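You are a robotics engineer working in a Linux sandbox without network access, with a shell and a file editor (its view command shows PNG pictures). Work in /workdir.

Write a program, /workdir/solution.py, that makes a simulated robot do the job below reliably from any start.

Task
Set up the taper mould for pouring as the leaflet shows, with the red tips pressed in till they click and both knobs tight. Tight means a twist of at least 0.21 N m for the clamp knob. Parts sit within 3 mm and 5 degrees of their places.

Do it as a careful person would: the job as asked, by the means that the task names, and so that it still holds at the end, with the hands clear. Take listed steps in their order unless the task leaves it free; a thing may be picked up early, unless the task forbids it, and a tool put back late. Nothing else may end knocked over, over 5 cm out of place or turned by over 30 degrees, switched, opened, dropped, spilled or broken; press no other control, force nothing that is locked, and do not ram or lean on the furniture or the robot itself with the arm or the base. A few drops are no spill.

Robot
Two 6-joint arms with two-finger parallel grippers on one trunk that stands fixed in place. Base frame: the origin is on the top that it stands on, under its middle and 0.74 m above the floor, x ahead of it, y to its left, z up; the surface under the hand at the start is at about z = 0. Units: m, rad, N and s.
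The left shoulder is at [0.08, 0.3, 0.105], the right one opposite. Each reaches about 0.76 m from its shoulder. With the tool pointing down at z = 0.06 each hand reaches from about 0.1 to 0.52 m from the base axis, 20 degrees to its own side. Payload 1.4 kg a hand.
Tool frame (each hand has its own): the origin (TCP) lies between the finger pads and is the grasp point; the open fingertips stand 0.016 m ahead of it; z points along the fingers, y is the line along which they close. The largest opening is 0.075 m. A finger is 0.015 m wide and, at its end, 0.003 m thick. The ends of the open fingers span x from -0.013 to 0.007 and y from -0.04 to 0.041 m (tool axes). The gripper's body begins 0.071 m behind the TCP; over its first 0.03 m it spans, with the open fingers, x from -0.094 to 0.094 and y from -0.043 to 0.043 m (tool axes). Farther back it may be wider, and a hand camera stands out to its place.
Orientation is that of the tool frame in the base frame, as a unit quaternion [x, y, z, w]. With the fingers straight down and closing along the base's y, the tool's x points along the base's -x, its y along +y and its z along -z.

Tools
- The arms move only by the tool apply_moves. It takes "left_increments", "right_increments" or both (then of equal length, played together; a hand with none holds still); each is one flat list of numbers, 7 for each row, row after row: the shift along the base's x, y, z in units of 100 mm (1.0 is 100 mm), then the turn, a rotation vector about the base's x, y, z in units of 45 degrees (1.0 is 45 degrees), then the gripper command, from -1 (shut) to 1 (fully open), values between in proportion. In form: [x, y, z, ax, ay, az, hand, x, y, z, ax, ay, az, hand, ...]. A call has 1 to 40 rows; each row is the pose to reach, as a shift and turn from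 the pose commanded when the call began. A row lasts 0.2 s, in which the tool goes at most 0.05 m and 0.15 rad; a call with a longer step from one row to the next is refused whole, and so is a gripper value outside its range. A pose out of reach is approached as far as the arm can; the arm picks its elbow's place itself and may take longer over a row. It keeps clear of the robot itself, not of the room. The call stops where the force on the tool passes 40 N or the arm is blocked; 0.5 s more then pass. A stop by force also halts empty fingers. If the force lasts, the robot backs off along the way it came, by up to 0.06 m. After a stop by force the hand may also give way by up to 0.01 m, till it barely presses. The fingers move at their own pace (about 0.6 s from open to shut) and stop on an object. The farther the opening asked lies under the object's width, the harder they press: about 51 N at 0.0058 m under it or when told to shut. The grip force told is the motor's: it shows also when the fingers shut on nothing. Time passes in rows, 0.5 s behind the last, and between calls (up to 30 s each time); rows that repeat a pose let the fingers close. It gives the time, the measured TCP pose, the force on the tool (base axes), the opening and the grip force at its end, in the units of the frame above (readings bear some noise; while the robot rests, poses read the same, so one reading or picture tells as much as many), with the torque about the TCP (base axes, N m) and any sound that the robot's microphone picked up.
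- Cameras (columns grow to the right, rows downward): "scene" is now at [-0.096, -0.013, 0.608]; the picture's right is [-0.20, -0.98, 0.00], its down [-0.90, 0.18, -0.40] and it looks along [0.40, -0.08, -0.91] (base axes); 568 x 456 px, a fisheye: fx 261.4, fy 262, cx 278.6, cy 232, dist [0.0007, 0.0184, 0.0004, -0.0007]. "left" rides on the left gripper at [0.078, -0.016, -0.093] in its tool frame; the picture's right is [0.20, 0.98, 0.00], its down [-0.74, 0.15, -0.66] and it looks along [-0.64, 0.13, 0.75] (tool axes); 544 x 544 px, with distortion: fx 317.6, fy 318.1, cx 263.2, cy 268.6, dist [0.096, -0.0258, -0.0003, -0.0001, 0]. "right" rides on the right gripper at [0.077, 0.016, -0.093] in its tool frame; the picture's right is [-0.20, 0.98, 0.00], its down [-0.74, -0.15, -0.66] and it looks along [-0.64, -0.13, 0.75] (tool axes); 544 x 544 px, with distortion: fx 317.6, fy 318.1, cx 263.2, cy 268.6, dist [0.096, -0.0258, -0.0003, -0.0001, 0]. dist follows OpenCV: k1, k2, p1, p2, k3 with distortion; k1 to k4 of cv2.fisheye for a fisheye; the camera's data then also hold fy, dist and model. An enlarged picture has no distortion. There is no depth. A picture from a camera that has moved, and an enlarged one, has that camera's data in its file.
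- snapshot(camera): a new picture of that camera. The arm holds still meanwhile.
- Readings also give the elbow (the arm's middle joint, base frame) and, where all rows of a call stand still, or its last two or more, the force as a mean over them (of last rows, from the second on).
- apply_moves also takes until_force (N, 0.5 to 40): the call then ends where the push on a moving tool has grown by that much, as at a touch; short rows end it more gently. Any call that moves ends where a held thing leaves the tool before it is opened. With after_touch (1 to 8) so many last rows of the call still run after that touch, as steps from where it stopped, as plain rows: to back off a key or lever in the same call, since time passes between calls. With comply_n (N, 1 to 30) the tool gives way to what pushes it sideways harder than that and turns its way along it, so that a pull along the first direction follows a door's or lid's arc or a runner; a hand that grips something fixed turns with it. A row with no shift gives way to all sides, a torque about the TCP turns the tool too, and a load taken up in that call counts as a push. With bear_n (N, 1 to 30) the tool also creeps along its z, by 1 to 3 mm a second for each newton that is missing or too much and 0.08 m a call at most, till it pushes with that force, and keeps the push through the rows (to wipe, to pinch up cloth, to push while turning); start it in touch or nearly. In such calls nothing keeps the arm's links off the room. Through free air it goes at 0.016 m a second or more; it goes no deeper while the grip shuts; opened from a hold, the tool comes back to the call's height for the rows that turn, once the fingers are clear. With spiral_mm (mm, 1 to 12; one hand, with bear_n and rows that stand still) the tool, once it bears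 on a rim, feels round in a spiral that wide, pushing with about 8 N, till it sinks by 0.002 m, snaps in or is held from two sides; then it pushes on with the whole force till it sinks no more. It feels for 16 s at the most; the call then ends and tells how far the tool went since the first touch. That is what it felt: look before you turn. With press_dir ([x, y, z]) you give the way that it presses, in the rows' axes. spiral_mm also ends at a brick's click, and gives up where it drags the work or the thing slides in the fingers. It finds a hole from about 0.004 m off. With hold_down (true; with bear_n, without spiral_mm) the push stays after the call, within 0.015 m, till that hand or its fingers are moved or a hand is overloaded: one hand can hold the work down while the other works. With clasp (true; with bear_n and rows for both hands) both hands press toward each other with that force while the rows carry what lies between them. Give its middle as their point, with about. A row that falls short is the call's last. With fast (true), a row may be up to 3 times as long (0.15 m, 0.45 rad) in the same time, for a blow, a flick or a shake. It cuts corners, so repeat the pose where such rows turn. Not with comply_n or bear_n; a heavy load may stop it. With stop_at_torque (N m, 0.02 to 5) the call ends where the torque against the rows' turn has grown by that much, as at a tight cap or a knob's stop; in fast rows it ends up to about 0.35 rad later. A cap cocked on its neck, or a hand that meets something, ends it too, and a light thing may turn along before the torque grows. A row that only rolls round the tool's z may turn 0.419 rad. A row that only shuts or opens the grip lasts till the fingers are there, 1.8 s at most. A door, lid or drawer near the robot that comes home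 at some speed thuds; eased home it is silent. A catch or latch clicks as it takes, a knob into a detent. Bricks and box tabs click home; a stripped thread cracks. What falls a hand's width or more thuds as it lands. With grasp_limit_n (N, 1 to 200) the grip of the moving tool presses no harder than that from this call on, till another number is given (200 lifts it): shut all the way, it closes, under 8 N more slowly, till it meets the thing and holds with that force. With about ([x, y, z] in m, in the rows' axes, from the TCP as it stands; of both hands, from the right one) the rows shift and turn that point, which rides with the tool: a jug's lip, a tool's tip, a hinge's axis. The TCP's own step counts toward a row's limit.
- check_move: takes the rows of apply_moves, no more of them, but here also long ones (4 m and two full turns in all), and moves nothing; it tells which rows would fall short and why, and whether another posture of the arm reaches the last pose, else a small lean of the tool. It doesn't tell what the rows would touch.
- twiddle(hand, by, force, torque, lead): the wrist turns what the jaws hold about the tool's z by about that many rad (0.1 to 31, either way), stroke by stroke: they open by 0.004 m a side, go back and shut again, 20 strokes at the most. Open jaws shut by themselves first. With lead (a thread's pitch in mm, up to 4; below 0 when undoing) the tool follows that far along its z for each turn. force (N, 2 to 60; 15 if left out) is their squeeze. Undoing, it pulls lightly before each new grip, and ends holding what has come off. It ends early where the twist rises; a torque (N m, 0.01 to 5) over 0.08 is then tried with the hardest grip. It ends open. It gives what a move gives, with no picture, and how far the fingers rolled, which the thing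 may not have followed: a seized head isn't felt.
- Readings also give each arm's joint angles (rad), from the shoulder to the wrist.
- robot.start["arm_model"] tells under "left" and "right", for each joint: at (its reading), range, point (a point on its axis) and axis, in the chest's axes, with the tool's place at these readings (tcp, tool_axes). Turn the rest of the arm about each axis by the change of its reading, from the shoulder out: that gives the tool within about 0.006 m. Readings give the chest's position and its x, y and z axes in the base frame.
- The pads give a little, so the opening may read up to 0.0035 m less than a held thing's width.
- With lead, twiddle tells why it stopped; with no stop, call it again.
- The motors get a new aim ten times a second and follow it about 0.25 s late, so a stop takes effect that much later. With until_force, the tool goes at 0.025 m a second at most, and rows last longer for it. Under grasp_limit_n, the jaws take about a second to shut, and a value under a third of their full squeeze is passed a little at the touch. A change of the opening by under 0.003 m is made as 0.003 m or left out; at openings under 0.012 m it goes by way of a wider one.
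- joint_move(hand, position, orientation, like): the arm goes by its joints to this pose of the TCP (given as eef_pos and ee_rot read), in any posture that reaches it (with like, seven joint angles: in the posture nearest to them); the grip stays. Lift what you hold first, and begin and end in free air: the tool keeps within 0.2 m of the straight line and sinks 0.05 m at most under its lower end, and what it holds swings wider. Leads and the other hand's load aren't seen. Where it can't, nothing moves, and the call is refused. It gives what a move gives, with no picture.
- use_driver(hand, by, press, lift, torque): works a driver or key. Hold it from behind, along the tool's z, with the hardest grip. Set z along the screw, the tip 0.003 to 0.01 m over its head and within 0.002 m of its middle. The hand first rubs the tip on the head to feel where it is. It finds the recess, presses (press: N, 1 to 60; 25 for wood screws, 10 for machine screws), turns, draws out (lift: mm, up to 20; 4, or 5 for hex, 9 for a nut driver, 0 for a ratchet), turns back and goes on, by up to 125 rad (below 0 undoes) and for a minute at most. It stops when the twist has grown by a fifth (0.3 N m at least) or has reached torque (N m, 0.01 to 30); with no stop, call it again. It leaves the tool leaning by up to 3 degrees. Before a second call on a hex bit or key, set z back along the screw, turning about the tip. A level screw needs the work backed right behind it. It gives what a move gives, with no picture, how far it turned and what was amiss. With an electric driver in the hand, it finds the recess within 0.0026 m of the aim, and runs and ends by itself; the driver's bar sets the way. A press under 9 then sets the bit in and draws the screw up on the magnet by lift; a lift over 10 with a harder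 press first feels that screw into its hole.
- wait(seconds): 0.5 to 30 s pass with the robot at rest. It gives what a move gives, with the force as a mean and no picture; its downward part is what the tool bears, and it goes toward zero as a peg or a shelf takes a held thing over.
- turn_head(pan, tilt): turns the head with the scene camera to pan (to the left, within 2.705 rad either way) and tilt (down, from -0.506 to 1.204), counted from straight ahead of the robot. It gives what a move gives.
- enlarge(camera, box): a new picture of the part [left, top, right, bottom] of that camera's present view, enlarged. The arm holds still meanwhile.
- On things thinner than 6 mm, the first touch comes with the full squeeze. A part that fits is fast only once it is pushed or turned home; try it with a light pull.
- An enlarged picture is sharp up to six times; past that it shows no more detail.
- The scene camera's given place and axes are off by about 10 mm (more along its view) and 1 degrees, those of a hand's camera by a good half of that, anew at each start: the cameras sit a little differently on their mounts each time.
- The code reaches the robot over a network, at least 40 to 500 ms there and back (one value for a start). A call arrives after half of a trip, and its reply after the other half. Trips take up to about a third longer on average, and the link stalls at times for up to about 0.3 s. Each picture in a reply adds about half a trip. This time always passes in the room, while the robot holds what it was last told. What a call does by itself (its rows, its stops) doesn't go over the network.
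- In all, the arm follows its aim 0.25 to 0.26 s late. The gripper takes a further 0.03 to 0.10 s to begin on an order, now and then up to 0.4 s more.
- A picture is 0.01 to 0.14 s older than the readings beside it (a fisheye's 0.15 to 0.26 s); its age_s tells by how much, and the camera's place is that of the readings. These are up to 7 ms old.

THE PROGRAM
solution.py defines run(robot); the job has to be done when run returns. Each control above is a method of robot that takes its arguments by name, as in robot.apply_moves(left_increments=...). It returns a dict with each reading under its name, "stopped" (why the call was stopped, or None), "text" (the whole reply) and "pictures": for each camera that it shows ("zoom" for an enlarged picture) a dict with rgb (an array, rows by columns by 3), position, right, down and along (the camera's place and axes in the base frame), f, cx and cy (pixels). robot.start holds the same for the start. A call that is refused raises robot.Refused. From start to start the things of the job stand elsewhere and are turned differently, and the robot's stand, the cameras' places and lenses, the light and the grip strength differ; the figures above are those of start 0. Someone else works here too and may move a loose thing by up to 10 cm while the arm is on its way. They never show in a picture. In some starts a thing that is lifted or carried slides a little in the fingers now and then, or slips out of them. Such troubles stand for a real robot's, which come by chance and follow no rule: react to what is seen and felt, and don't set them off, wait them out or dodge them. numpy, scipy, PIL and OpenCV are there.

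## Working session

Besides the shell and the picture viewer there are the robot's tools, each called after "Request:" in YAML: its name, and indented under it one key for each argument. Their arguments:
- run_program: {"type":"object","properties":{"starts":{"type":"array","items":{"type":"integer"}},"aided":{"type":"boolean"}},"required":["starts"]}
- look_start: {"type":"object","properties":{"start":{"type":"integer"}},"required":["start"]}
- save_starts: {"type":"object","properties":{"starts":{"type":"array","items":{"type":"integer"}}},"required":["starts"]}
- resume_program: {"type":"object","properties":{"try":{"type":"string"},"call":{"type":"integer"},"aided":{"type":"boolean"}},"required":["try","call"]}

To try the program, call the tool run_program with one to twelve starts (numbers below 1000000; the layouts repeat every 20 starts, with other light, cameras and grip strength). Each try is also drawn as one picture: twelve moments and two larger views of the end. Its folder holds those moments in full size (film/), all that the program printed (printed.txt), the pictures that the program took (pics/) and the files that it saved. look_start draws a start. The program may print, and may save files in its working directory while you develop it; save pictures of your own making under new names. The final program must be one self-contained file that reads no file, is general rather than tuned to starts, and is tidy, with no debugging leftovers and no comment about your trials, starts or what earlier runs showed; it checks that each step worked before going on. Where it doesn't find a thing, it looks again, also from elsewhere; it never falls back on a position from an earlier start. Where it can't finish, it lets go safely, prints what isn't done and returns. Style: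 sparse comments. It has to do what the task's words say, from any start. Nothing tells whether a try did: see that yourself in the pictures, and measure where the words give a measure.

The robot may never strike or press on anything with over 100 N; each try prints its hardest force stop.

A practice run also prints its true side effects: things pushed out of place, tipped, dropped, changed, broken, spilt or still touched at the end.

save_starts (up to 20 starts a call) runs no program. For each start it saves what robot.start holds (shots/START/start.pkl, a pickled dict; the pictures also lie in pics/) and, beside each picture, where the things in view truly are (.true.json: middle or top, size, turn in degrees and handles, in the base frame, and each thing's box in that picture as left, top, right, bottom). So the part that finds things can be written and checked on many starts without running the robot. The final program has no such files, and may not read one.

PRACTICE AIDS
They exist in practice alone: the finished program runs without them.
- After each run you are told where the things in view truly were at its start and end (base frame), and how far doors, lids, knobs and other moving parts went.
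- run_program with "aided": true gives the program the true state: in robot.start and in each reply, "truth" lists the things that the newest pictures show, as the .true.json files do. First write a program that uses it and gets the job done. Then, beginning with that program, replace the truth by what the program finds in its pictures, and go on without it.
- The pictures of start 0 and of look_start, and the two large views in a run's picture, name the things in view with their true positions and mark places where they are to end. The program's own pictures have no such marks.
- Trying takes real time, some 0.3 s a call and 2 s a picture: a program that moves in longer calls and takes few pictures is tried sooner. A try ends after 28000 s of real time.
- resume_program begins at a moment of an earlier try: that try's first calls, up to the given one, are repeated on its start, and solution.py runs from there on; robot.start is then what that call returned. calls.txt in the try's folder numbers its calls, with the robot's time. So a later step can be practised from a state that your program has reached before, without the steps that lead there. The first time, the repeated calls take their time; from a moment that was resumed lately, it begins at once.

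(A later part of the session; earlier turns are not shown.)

View /workdir/pics/m.png

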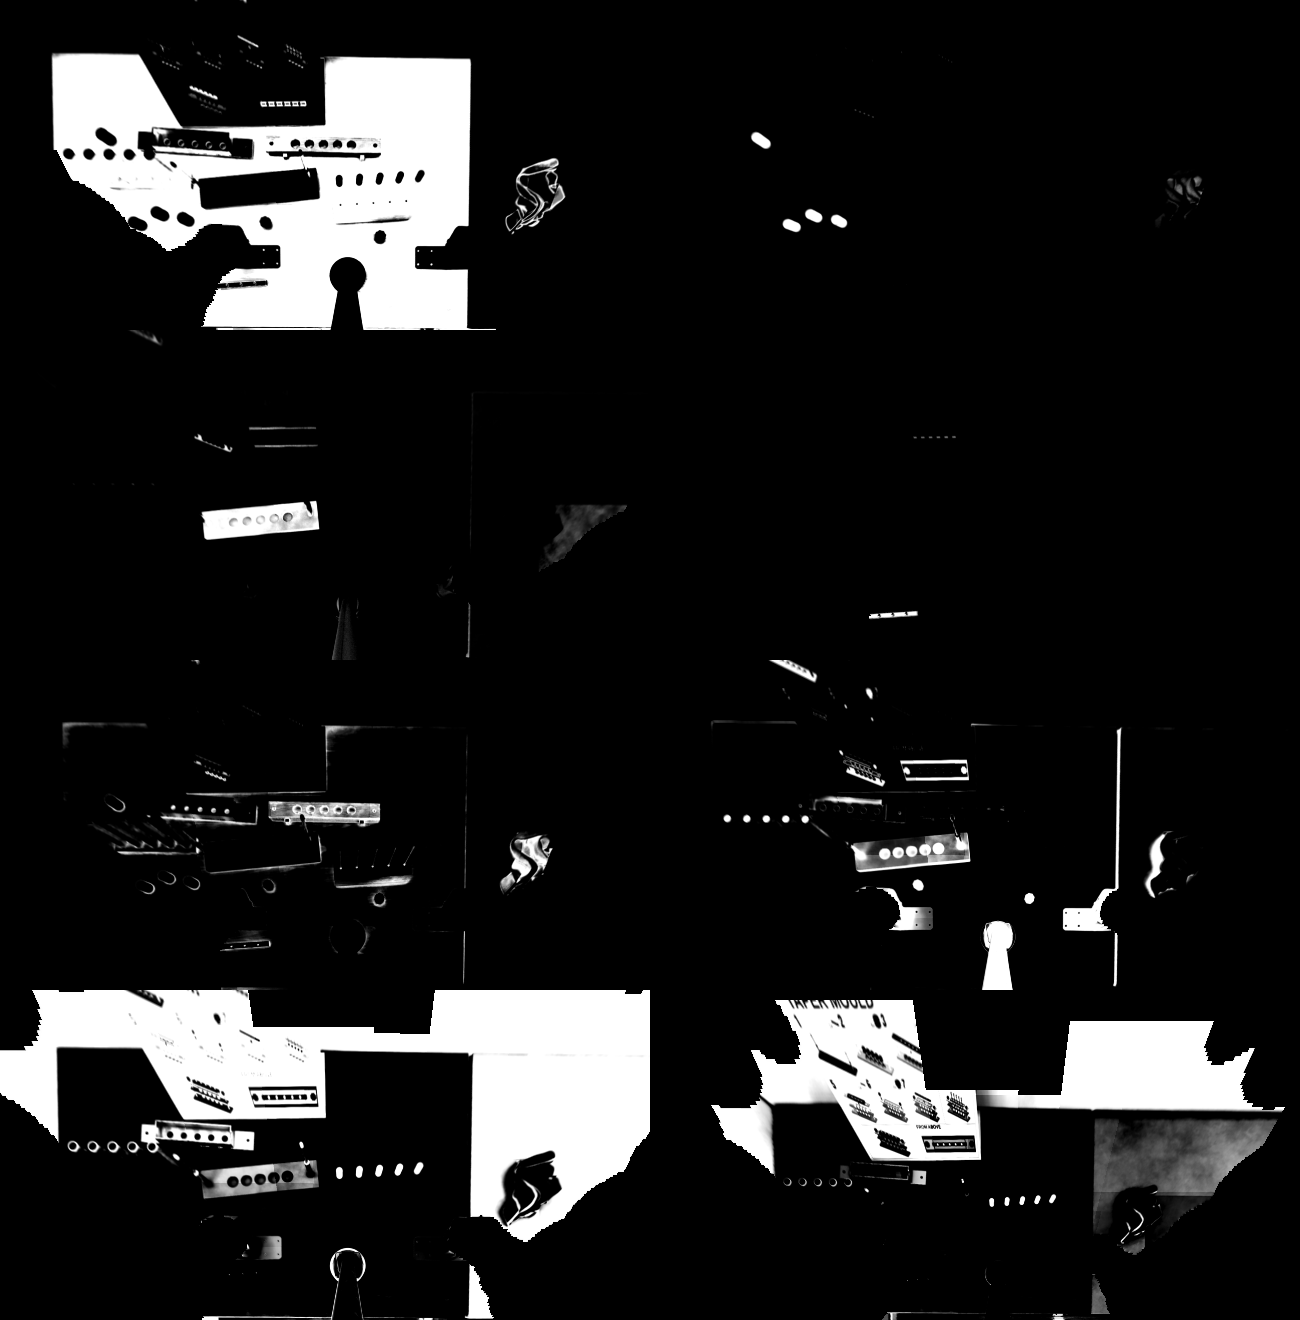

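```bash
cd /workdir; ls; ls src dev; wc -l src/* dev/*.py
```

```text
dev
mont.py
old
pics
rp
runs
shots
solution.py
src
start0
dev:
__pycache__
_sol.py
a7.py
base005.pkl
build.py
carve.py
hooks.py
hull-1.npy
hull1.npy
m_base.py
m_base2.py
m_fing.py
m_k.py
m_k2.py
m_k3.py
m_kin.py
m_knob.py
m_parts.py
m_ramp.py
meas.py
rec.py
replay.py
simple.py
t_find.py

src:
1_geo.py
2_parts.py
3_vision.py
4_arm.py
5_room.py
6_find.py
7_job.py
   203 src/1_geo.py
   208 src/2_parts.py
   254 src/3_vision.py
   148 src/4_arm.py
   178 src/5_room.py
   140 src/6_find.py
    14 src/7_job.py
  1219 dev/_sol.py
    15 dev/a7.py
    10 dev/build.py
    35 dev/carve.py
    74 dev/hooks.py
    26 dev/m_base.py
    16 dev/m_base2.py
    28 dev/m_fing.py
    23 dev/m_k.py
    18 dev/m_k2.py
    34 dev/m_k3.py
    36 dev/m_kin.py
    28 dev/m_knob.py
    68 dev/m_parts.py
    10 dev/m_ramp.py
    89 dev/meas.py
    35 dev/rec.py
    24 dev/replay.py
    35 dev/simple.py
    14 dev/t_find.py
  2982 total
```

```bash
cd /workdir; cat src/1_geo.py src/2_parts.py
```

```text
"""Sets up the taper mould: tips, brace, tubes, trough, knobs, bridge and pins, in the leaflet's order.

Edge models of the parts are fitted to the pictures. One Kalman filter holds the poses of the parts
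together with the errors of the arms and cameras, so every look also calibrates the robot.
"""
import itertools
import math

import cv2
import numpy as np
from scipy import linalg, ndimage
from scipy.spatial.transform import Rotation

# ---------------------------------------------------------------- geometry

MM, DEG = 0.001, math.pi / 180
UP = np.array([0.0, 0.0, 1.0])


def length(v):
    return np.linalg.norm(v, axis=-1)


def unit(v):
    return np.asarray(v, float) / np.maximum(length(v), 1e-12)[..., None]


def wrap(a, period=2 * math.pi):
    return (a + period / 2) % period - period / 2


def ramp(x, low, high):
    return np.clip((x - low) / (high - low), 0, 1)


def rot(v):
    return cv2.Rodrigues(np.asarray(v, float))[0]


def rotvec(R):
    return Rotation.from_matrix(R).as_rotvec()


def spin(axis, a):
    """Turns by the angles a about a coordinate axis."""
    R, i, j = np.zeros(np.shape(a) + (3, 3)), (axis + 1) % 3, (axis + 2) % 3
    R[..., axis, axis] = 1
    R[..., i, i] = R[..., j, j] = np.cos(a)
    R[..., j, i] = np.sin(a)
    R[..., i, j] = -R[..., j, i]
    return R


def pose(p=(0, 0, 0), R=np.eye(3)):
    T = np.zeros(np.shape(p)[:-1] + (4, 4))
    T[..., :3, :3], T[..., :3, 3], T[..., 3, 3] = R, p, 1
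    return T


def flat(x, y, z=0.0, yaw=0.0):
    return pose((x, y, z), spin(2, yaw))


def inv(T):
    return pose(-T[:3, :3].T @ T[:3, 3], T[:3, :3].T)


def at(T, p):
    return np.asarray(p, float) @ T[:3, :3].T + T[:3, 3]


def step(x):
    return pose(x[:3], rot(x[3:6]))


def unstep(T):
    return np.r_[T[:3, 3], rotvec(T[:3, :3])]


def adjoint(T):
    R = T[:3, :3]
    return np.block([[R, np.cross(T[:3, 3], R.T).T], [0 * R, R]])


def shifted(T, d):
    return pose(T[:3, 3] + d, T[:3, :3])


def turned(T, v, about):
    R = rot(v)
    return pose(about + R @ (T[:3, 3] - about), R @ T[:3, :3])


def apart(A, B):
    """Distance and angle between two poses."""
    return length(A[:3, 3] - B[:3, 3]), length(rotvec(A[:3, :3] @ B[:3, :3].T))


def yaw_of(T):
    return math.atan2(T[1, 0], T[0, 0])


def tilt_of(T):
    return math.acos(np.clip(T[2, 2], -1, 1))


def aim(p, heading, lean):
    """Tool pose at p with level jaws; the fingers lean from straight down toward heading."""
    return pose(p, spin(2, heading) @ spin(1, math.pi - lean))


# ---------------------------------------------------------------- kinematics

SIDE = {"left": -1.0, "right": 1.0}
UPPER, FORE, CRANK, WRIST = 0.264, 0.25225, 0.2402, 0.074
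TOOL = np.array([0.044, 0.0, 0.1663])
LOW = np.array([-2.583, -1.535, 0.035, -1.535, 0.035, -2.059])
HIGH = np.array([3.019, 2.059, 3.054, 1.535, 3.106, 2.059])
PARK = np.array([0.0, -0.7, 1.6, 0.3, 1.57, 0.0])
WIDEST = 0.075


def root(hand):
    return np.array([0.06, -0.3 * SIDE[hand], 0.105])


def chain(hand, q):
    """Tool pose, a point on each joint's axis and that axis, for one or many postures."""
    s, q = SIDE[hand], np.moveaxis(q, -1, 0)
    swing, pitch = spin(2, s * q[0]), q[1] + q[2] + q[3]
    out, across, up = swing[..., 0], swing[..., 1], swing[..., 2]
    points = [root(hand) + 0 * out, root(hand) + 0.02 * out]
    for link, a in ((UPPER, q[1]), (FORE, q[1] + q[2] - CRANK), (WRIST, pitch)):
        points.append(points[-1] + link * (np.sin(a)[..., None] * out + np.cos(a)[..., None] * up))
    wrist = swing @ spin(1, pitch)
    R = wrist @ spin(0, s * (q[4] - math.pi / 2)) @ spin(2, s * q[5])
    axes = [s * up, across, across, across, s * wrist[..., 0], s * R[..., 2]]
    return pose(points[4] + R @ TOOL, R), np.stack(points + points[-1:], -2), np.stack(axes, -2)


def fk(hand, q):
    return chain(hand, q)[0]


def ik(hand, T, margin=0.0):
    """Joint angles for a tool pose, or None where it is out of reach."""
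    s = SIDE[hand]
    w = T[:3, 3] - T[:3, :3] @ TOOL - root(hand)
    swing = math.atan2(w[1], w[0])
    M = spin(2, -swing) @ T[:3, :3]
    pitch = math.atan2(M[0, 2], M[2, 2]) % (2 * math.pi)
    u = math.hypot(w[0], w[1]) - 0.02 - WRIST * math.sin(pitch)
    v = w[2] - WRIST * math.cos(pitch)
    c = (u * u + v * v - UPPER ** 2 - FORE ** 2) / (2 * UPPER * FORE)
    if abs(c) > 1 or abs(M[1, 2]) > 1:
        return None
    bend = math.acos(c)
    rise = math.atan2(u, v) - math.atan2(FORE * math.sin(bend), UPPER + FORE * c)
    q = np.array([s * swing, rise, bend + CRANK, wrap(pitch - rise - bend - CRANK),
                  math.pi / 2 - s * math.asin(M[1, 2]), s * math.atan2(M[1, 0], M[1, 1])])
    return q if (q > LOW + margin).all() and (q < HIGH - margin).all() and bend > 5 * margin else None


def torques(hand, q, force, point):
    """What a force at a point of the tool does to each joint."""
    T, points, axes = chain(hand, q)
    return np.cross(axes, at(T, point) - points) @ force


def own_weight(hand, q):
    T, points, axes = chain(hand, q)
    centres = np.array([points[1:3].mean(0), points[2:4].mean(0), points[4], at(T, (-0.04, 0, -0.09))])
    borne = np.array([[14, 10, 8, 7]] * 2 + [[0, 10, 8, 7], [0, 0, 8, 7]] + [[0, 0, 0, 7]] * 2)
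    return -(np.cross(axes[:, None], centres - points[:, None])[..., 2] * borne).sum(1)


def hand_balls():
    """Balls that fill the hand: x, y, z, radius, margin wanted (mm), and the side of a finger's ball."""
    balls = [(x, y, -70, 24, 5, 0) for x in (-78, -44, -12) for y in (-22, 22)]
    balls += [(-44, 0, z, 32, 6, 0) for z in (-110, -145, -175)] + [(x, 0, -109, 9, 5, 0) for x in (5, 30, 55)]
    for z in (14.5, 10, 4, -3, -11, -20, -30, -42, -58):
        r = np.interp(z, (-58, -40, -20, 0, 16), (11, 12.5, 9, 4, 1.5))
        back, front = np.interp(z, (-46, -32, -17, 0, 14), (-88, -60, -33, -21, -10)), min((16 - z) / 5, 12)
        balls += [(x, side * r, z, r, 0.5 + 0.06 * (16 - z), side)
                  for x in np.linspace(back + r, front - r, 3 if z > -25 else 4) for side in (-1, 1)]
    return np.array(balls) * [MM, MM, MM, MM, MM, 1]


HAND = hand_balls()
LINKS = np.array([(0.15, 45), (0.35, 38), (0.55, 38), (0.75, 48), (1.0, 62), (1.25, 60), (1.5, 48), (1.75, 42),
                  (2.0, 44), (2.5, 40)])
RADII = np.r_[HAND[:, 3], 19 * MM, 36 * MM, LINKS[:, 1] * MM]
MARGINS = np.r_[HAND[:, 4], 5 * MM, 6 * MM, np.full(len(LINKS), 10 * MM)]


def arm_balls(hand, q, gap):
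    """Centres of the balls of hand, camera, wrist motor and links."""
    T, points, axes = chain(hand, q)
    local = np.vstack([HAND[:, :3] + HAND[:, 5:] * [0, gap / 2, 0], (0.085, 0.016 * SIDE[hand], -0.103)])
    motor = points[..., 4:5, :] + 0.062 * SIDE[hand] * axes[..., 4:5, :]
    k, share = LINKS[:, 0].astype(int) + 1, LINKS[:, :1] % 1
    links = points[..., k, :] * (1 - share) + points[..., k + 1, :] * share
    return np.concatenate([local @ np.swapaxes(T[..., :3, :3], -1, -2) + T[..., None, :3, 3], motor, links], -2)


# ---------------------------------------------------------------- the parts

# What marks the inner side of an edge, as weights on the relative change of red, green and blue.
CUES = np.array([(0, 0, 0), (0.58, 0.58, 0.58), (-0.58, -0.58, -0.58), (1, -0.8, -0.2), (-1, 0.2, 0.8),
                 (0.4, 0.6, -1)], np.float32)
ANY, LIGHT, DARK, RED, BLUE, GOLD = range(6)
FAR, NEAR = 1, -1
EDGE = np.dtype([("point", float, 3), ("along", float, 3), ("inward", float, 3), ("cue", int), ("weight", float),
                 ("side", int)])


def edge_points(points, along, inward, cue, weight, side=0):
    edges = np.zeros(len(points), EDGE)
    for name, value in zip(EDGE.names, (points * MM, along, inward, cue, weight, side)):
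        edges[name] = value
    return edges


class Shape:
    """Edges and solids in a part's own frame, given in millimetres; z is up from its foot."""

    def __init__(self):
        self.edges, self.rods, self.solids = np.zeros(0, EDGE), [], []

    def add(self, *columns):
        self.edges = np.concatenate([self.edges, edge_points(*columns)])
        return self

    def line(self, a, b, inward, cue, weight=1.0, side=0):
        a, b = np.array(a, float), np.array(b, float)
        n = round(1.8 * math.sqrt(length(b - a)))
        return self.add(a + (b - a) * ((np.arange(n) + 0.5) / n)[:, None], unit(b - a), inward, cue, weight, side)

    def frame(self, x, y, z, cue, weight=1.0, side=0):
        for s in (-1, 1):
            self.line((-x, s * y, z), (x, s * y, z), (0, -s, 0), cue, weight, side)
            self.line((s * x, -y, z), (s * x, y, z), (-s, 0, 0), cue, weight, side)
        return self

    def ring(self, x, z, r, cue, weight=1.0, side=0, lobes=0.0):
        n = 56 if lobes else 8 + round(1.6 * r)
        a = (np.arange(n) + 0.5) * 2 * math.pi / n
        out = np.stack([np.cos(a), np.sin(a), 0 * a], 1)
        P = (r + lobes * np.cos(8 * a))[:, None] * out + [x, 0, z]
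        return self.add(P, unit(np.roll(P, -1, 0) - np.roll(P, 1, 0)), -out, cue, weight, side)

    def rod(self, x, z0, z1, r, cue, weight=1.0):
        """The two sides of an upright cylinder."""
        self.rods.append((x, np.linspace(z0, z1, 4 + round((z1 - z0) / 6))[1:-1], r, cue, weight))
        return self

    def box(self, x0, x1, y0, y1, z0, z1):
        low, high = np.array([x0, y0, z0]) * MM, np.array([x1, y1, z1]) * MM
        self.solids.append(((low + high) / 2, (high - low) / 2, False))
        return self

    def drum(self, x, z0, z1, r, y=0.0):
        self.solids.append((np.array([x, y, (z0 + z1) / 2]) * MM, np.array([r, r, (z1 - z0) / 2]) * MM, True))
        return self

    def outline(self, eye):
        """The edges that face the eye."""
        facing = ((eye - self.edges["point"]) * self.edges["inward"]).sum(1)
        found = [self.edges[self.edges["side"] * facing >= 0]]
        for (x, zs, r, cue, weight), s in itertools.product(self.rods, (-1, 1)):
            d = eye[:2] / MM - [x, 0]
            a = math.atan2(d[1], d[0]) + s * math.acos(r / max(length(d), r))
            out = np.array([math.cos(a), math.sin(a), 0])
            found.append(edge_points(r * out + [x, 0, 0] + zs[:, None] * UP, UP, -out, cue, weight))
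        return np.concatenate(found)

    def hides(self, P, eye, grow):
        """Which points have a solid, grown by that much, between them and the eye."""
        D = np.where(np.abs(eye - P) < 1e-9, 1e-9, eye - P)
        hidden = np.zeros(len(P), bool)
        for centre, half, drum in self.solids:
            a, b = (centre - half - grow - P) / D, (centre + half + grow - P) / D
            enter, leave = np.maximum(np.minimum(a, b).max(1), 0), np.minimum(np.maximum(a, b).min(1), 1)
            if drum:
                o, d = (P - centre)[:, :2], D[:, :2]
                nearest = np.clip(-(o * d).sum(1) / (d * d).sum(1), enter, leave)
                leave = np.where(length(o + nearest[:, None] * d) < half[0] + grow, leave, -1)
            hidden |= enter < leave
        return hidden

    def distance(self, P):
        nearest = np.ones(len(P))
        for centre, half, drum in self.solids:
            d = np.abs(P - centre) - half
            if drum:
                d = np.stack([length((P - centre)[:, :2]) - half[0], d[:, 2]], 1)
            nearest = np.minimum(nearest, length(np.maximum(d, 0)) + np.minimum(d.max(1), 0))
        return nearest

    def bounds(self):
        return (np.min([centre - half for centre, half, _ in self.solids], 0),
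                np.max([centre + half for centre, half, _ in self.solids], 0))

    def skin(self):
        """A few points on the solids' surfaces."""
        points = []
        for centre, half, drum in self.solids:
            steps = [np.linspace(-h, h, 2 + int(h / 0.012)) * (0.8 if drum and k < 2 else 1) for k, h in enumerate(half)]
            points += [centre + p for p in itertools.product(*steps)]
        return np.array(points)


ROW, POSTS = (-80, -40, 0, 40, 80), (-148, 148)


def base_shape():
    s = Shape().box(-170, 170, -40, 40, 0, 12).frame(170, 40, 11.6, BLUE, 1, FAR).frame(170, 40, 0.4, BLUE, 0.6, NEAR)
    for x in POSTS:
        s.drum(x, 12, 66, 7).drum(x, 66, 132.5, 4).ring(x, 66, 7, LIGHT).rod(x, 14, 66, 7, ANY, 0.3)
        s.rod(x, 70, 122, 4, ANY, 0.3).rod(x, 123, 132, 4, LIGHT).ring(x, 132.5, 3, LIGHT, 1, FAR)
    for x in ROW:
        s.ring(x, 12, 16, DARK)
    return s


def tip_shape():
    s = Shape().drum(0, 0, 24, 15.4).rod(0, 1, 23, 15.5, RED).ring(0, 24, 13.15, DARK, 0.5)
    return s.ring(0, 23.7, 15.3, RED, 1, FAR).ring(0, 0.5, 15.3, RED, 0.7, NEAR)


def brace_shape():
    s = Shape().box(-165, 165, -21.7, 21.7, 0, 9).frame(165, 21.7, 8.8, ANY, 1, FAR)
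    s.frame(165, 21.7, 8.8, LIGHT, 0.4, NEAR).frame(165, 21.7, 0.2, ANY, 0.4, NEAR)
    for x in POSTS:
        s.ring(x, 9, 4.6, DARK)
    for x in ROW:
        s.ring(x, 9, 12.5, DARK, 0.7)
    return s


def tube_shape():
    s = Shape().drum(0, 0, 99.2, 12).ring(0, 99.15, 12, LIGHT).ring(0, 100, 9.55, DARK)
    return s.rod(0, 2, 96, 12, ANY, 0.3).ring(0, 0.8, 11.9, ANY, 0.3, NEAR)


def trough_shape():
    s = Shape().box(-165, 165, -26, 26, 6, 10).box(-96, 96, -16, 16, 0, 6)
    for k in (-1, 1):
        s.box(-108, 108, k * 24.5 - 1.5, k * 24.5 + 1.5, 10, 28).box(k * 106.5 - 1.5, k * 106.5 + 1.5, -26, 26, 10, 27)
        s.line((k * 165, -26, 10), (k * 165, 26, 10), (-k, 0, 0), LIGHT).ring(k * 148, 10, 4.3, DARK)
        s.line((-108, k * 26, 27.8), (108, k * 26, 27.8), (0, -k, 0), LIGHT)
        s.line((-105, k * 23, 28), (105, k * 23, 28), (0, k, 0), LIGHT, 0.3)
        for y in (-26, 26):
            s.line((k * 110, y, 9.8), (k * 165, y, 9.8), (0, -y / 26, 0), LIGHT)
            s.line((k * 108, y, 11), (k * 108, y, 27), (-k, 0, 0), ANY, 0.4)
    for x in ROW:
        s.ring(x, 10, 9, DARK)
    return s


def knob_shape():
    s = Shape().drum(0, 12, 25, 15.2).drum(0, 0, 12, 9).rod(0, 13, 24, 16.2, DARK, 0.4)
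    return s.ring(0, 24.8, 15.3, DARK, 1, FAR, 0.85).ring(0, 12, 15.6, DARK, 0.6, NEAR, 0.85)


def bridge_shape():
    s = Shape().box(-114, 114, -8, 8, 0, 12).frame(114, 8, 12, GOLD, 1, FAR).frame(114, 8, 12, LIGHT, 1, NEAR)
    for x in ROW:
        s.ring(x, 12, 4.05, ANY, 0.7)
    return s


def pin_shape():
    s = Shape().drum(0, 134.6, 154, 7).drum(0, 0, 134.6, 1.4).rod(0, 135, 153, 7, LIGHT).rod(0, 0, 130, 1.4, ANY, 0.3)
    return s.ring(0, 153.7, 6.8, LIGHT, 1, FAR).ring(0, 134.8, 6.9, LIGHT, 1, NEAR)


def robot_shape():
    s = Shape().drum(0, 0, 90, 55).drum(-15, 90, 330, 42).drum(-60, 330, 700, 75)
    for y in (-300, 300):
        s.box(22, 98, y - 102, y + 102, 0, 6).drum(60, 0, 140, 46, y)
    return s


class Kind:
    """A sort of part. Lengths come in mm.

    period: the turn after which it looks the same; stand: the height of its foot where it waits;
    holds: (x, z) of the places to grip it; draw: the lift that frees it; seats: (x, z) of its foot on the
    base; ledges: the heights over its seat at which it can catch on the way down.
    """

    def __init__(self, name, shape, period=0.0, stand=0, width=0, weight=0.0, holds=(), draw=0, seats=(), ledges=()):
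        self.name, self.shape, self.period, self.weight = name, shape, period, weight
        self.stand, self.width, self.draw, self.ledges = stand * MM, width * MM, draw * MM, [h * MM for h in ledges]
        self.holds, self.seats = ([np.array([x, 0, z]) * MM for x, z in pairs] for pairs in (holds, seats))
        self.long = period == math.pi
        self.low, self.high = shape.bounds()
        self.skin = shape.skin()


BASE = Kind("base", base_shape(), math.pi)
RACK = Kind("tube rack", Shape().box(-122, 122, -24, 24, 0, 10), math.pi)
BLOCK = Kind("pin block", Shape().box(-116, 116, -26, 26, 0, 52), math.pi)
TIP = Kind("tip", tip_shape(), 0, 0, 31, 0.15, [(0, 21)], 15, [(x, 6) for x in ROW], [6])
BRACE = Kind("brace", brace_shape(), math.pi, 12, 44, 0.7, [(x, 5) for x in (0, -30, 30)], 15, [(0, 66)], [67])
TUBE = Kind("tube", tube_shape(), 0, 10, 24, 0.5, [(0, 86), (0, 76)], 45, [(x, 20) for x in ROW], [55, 10])
TROUGH = Kind("trough", trough_shape(), math.pi, 0, 52, 2.5, [(x, 21) for x in (0, -30, 30)], 15, [(0, 114)], [13, 6])
KNOB = Kind("knob", knob_shape(), math.pi / 4, 0, 31, 0.2, [(0, 21)], 15, [(x, 124) for x in POSTS], [9])
BRIDGE = Kind("bridge", bridge_shape(), math.pi, 0, 16, 0.4, [(x, 13) for x in (0, -40, 40, -75, 75)], 15, [(0, 133)], [9])
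PIN = Kind("pin", pin_shape(), 0, 8, 14, 0.1, [(0, 147)], 52, [(x, 10) for x in ROW], [135])
```

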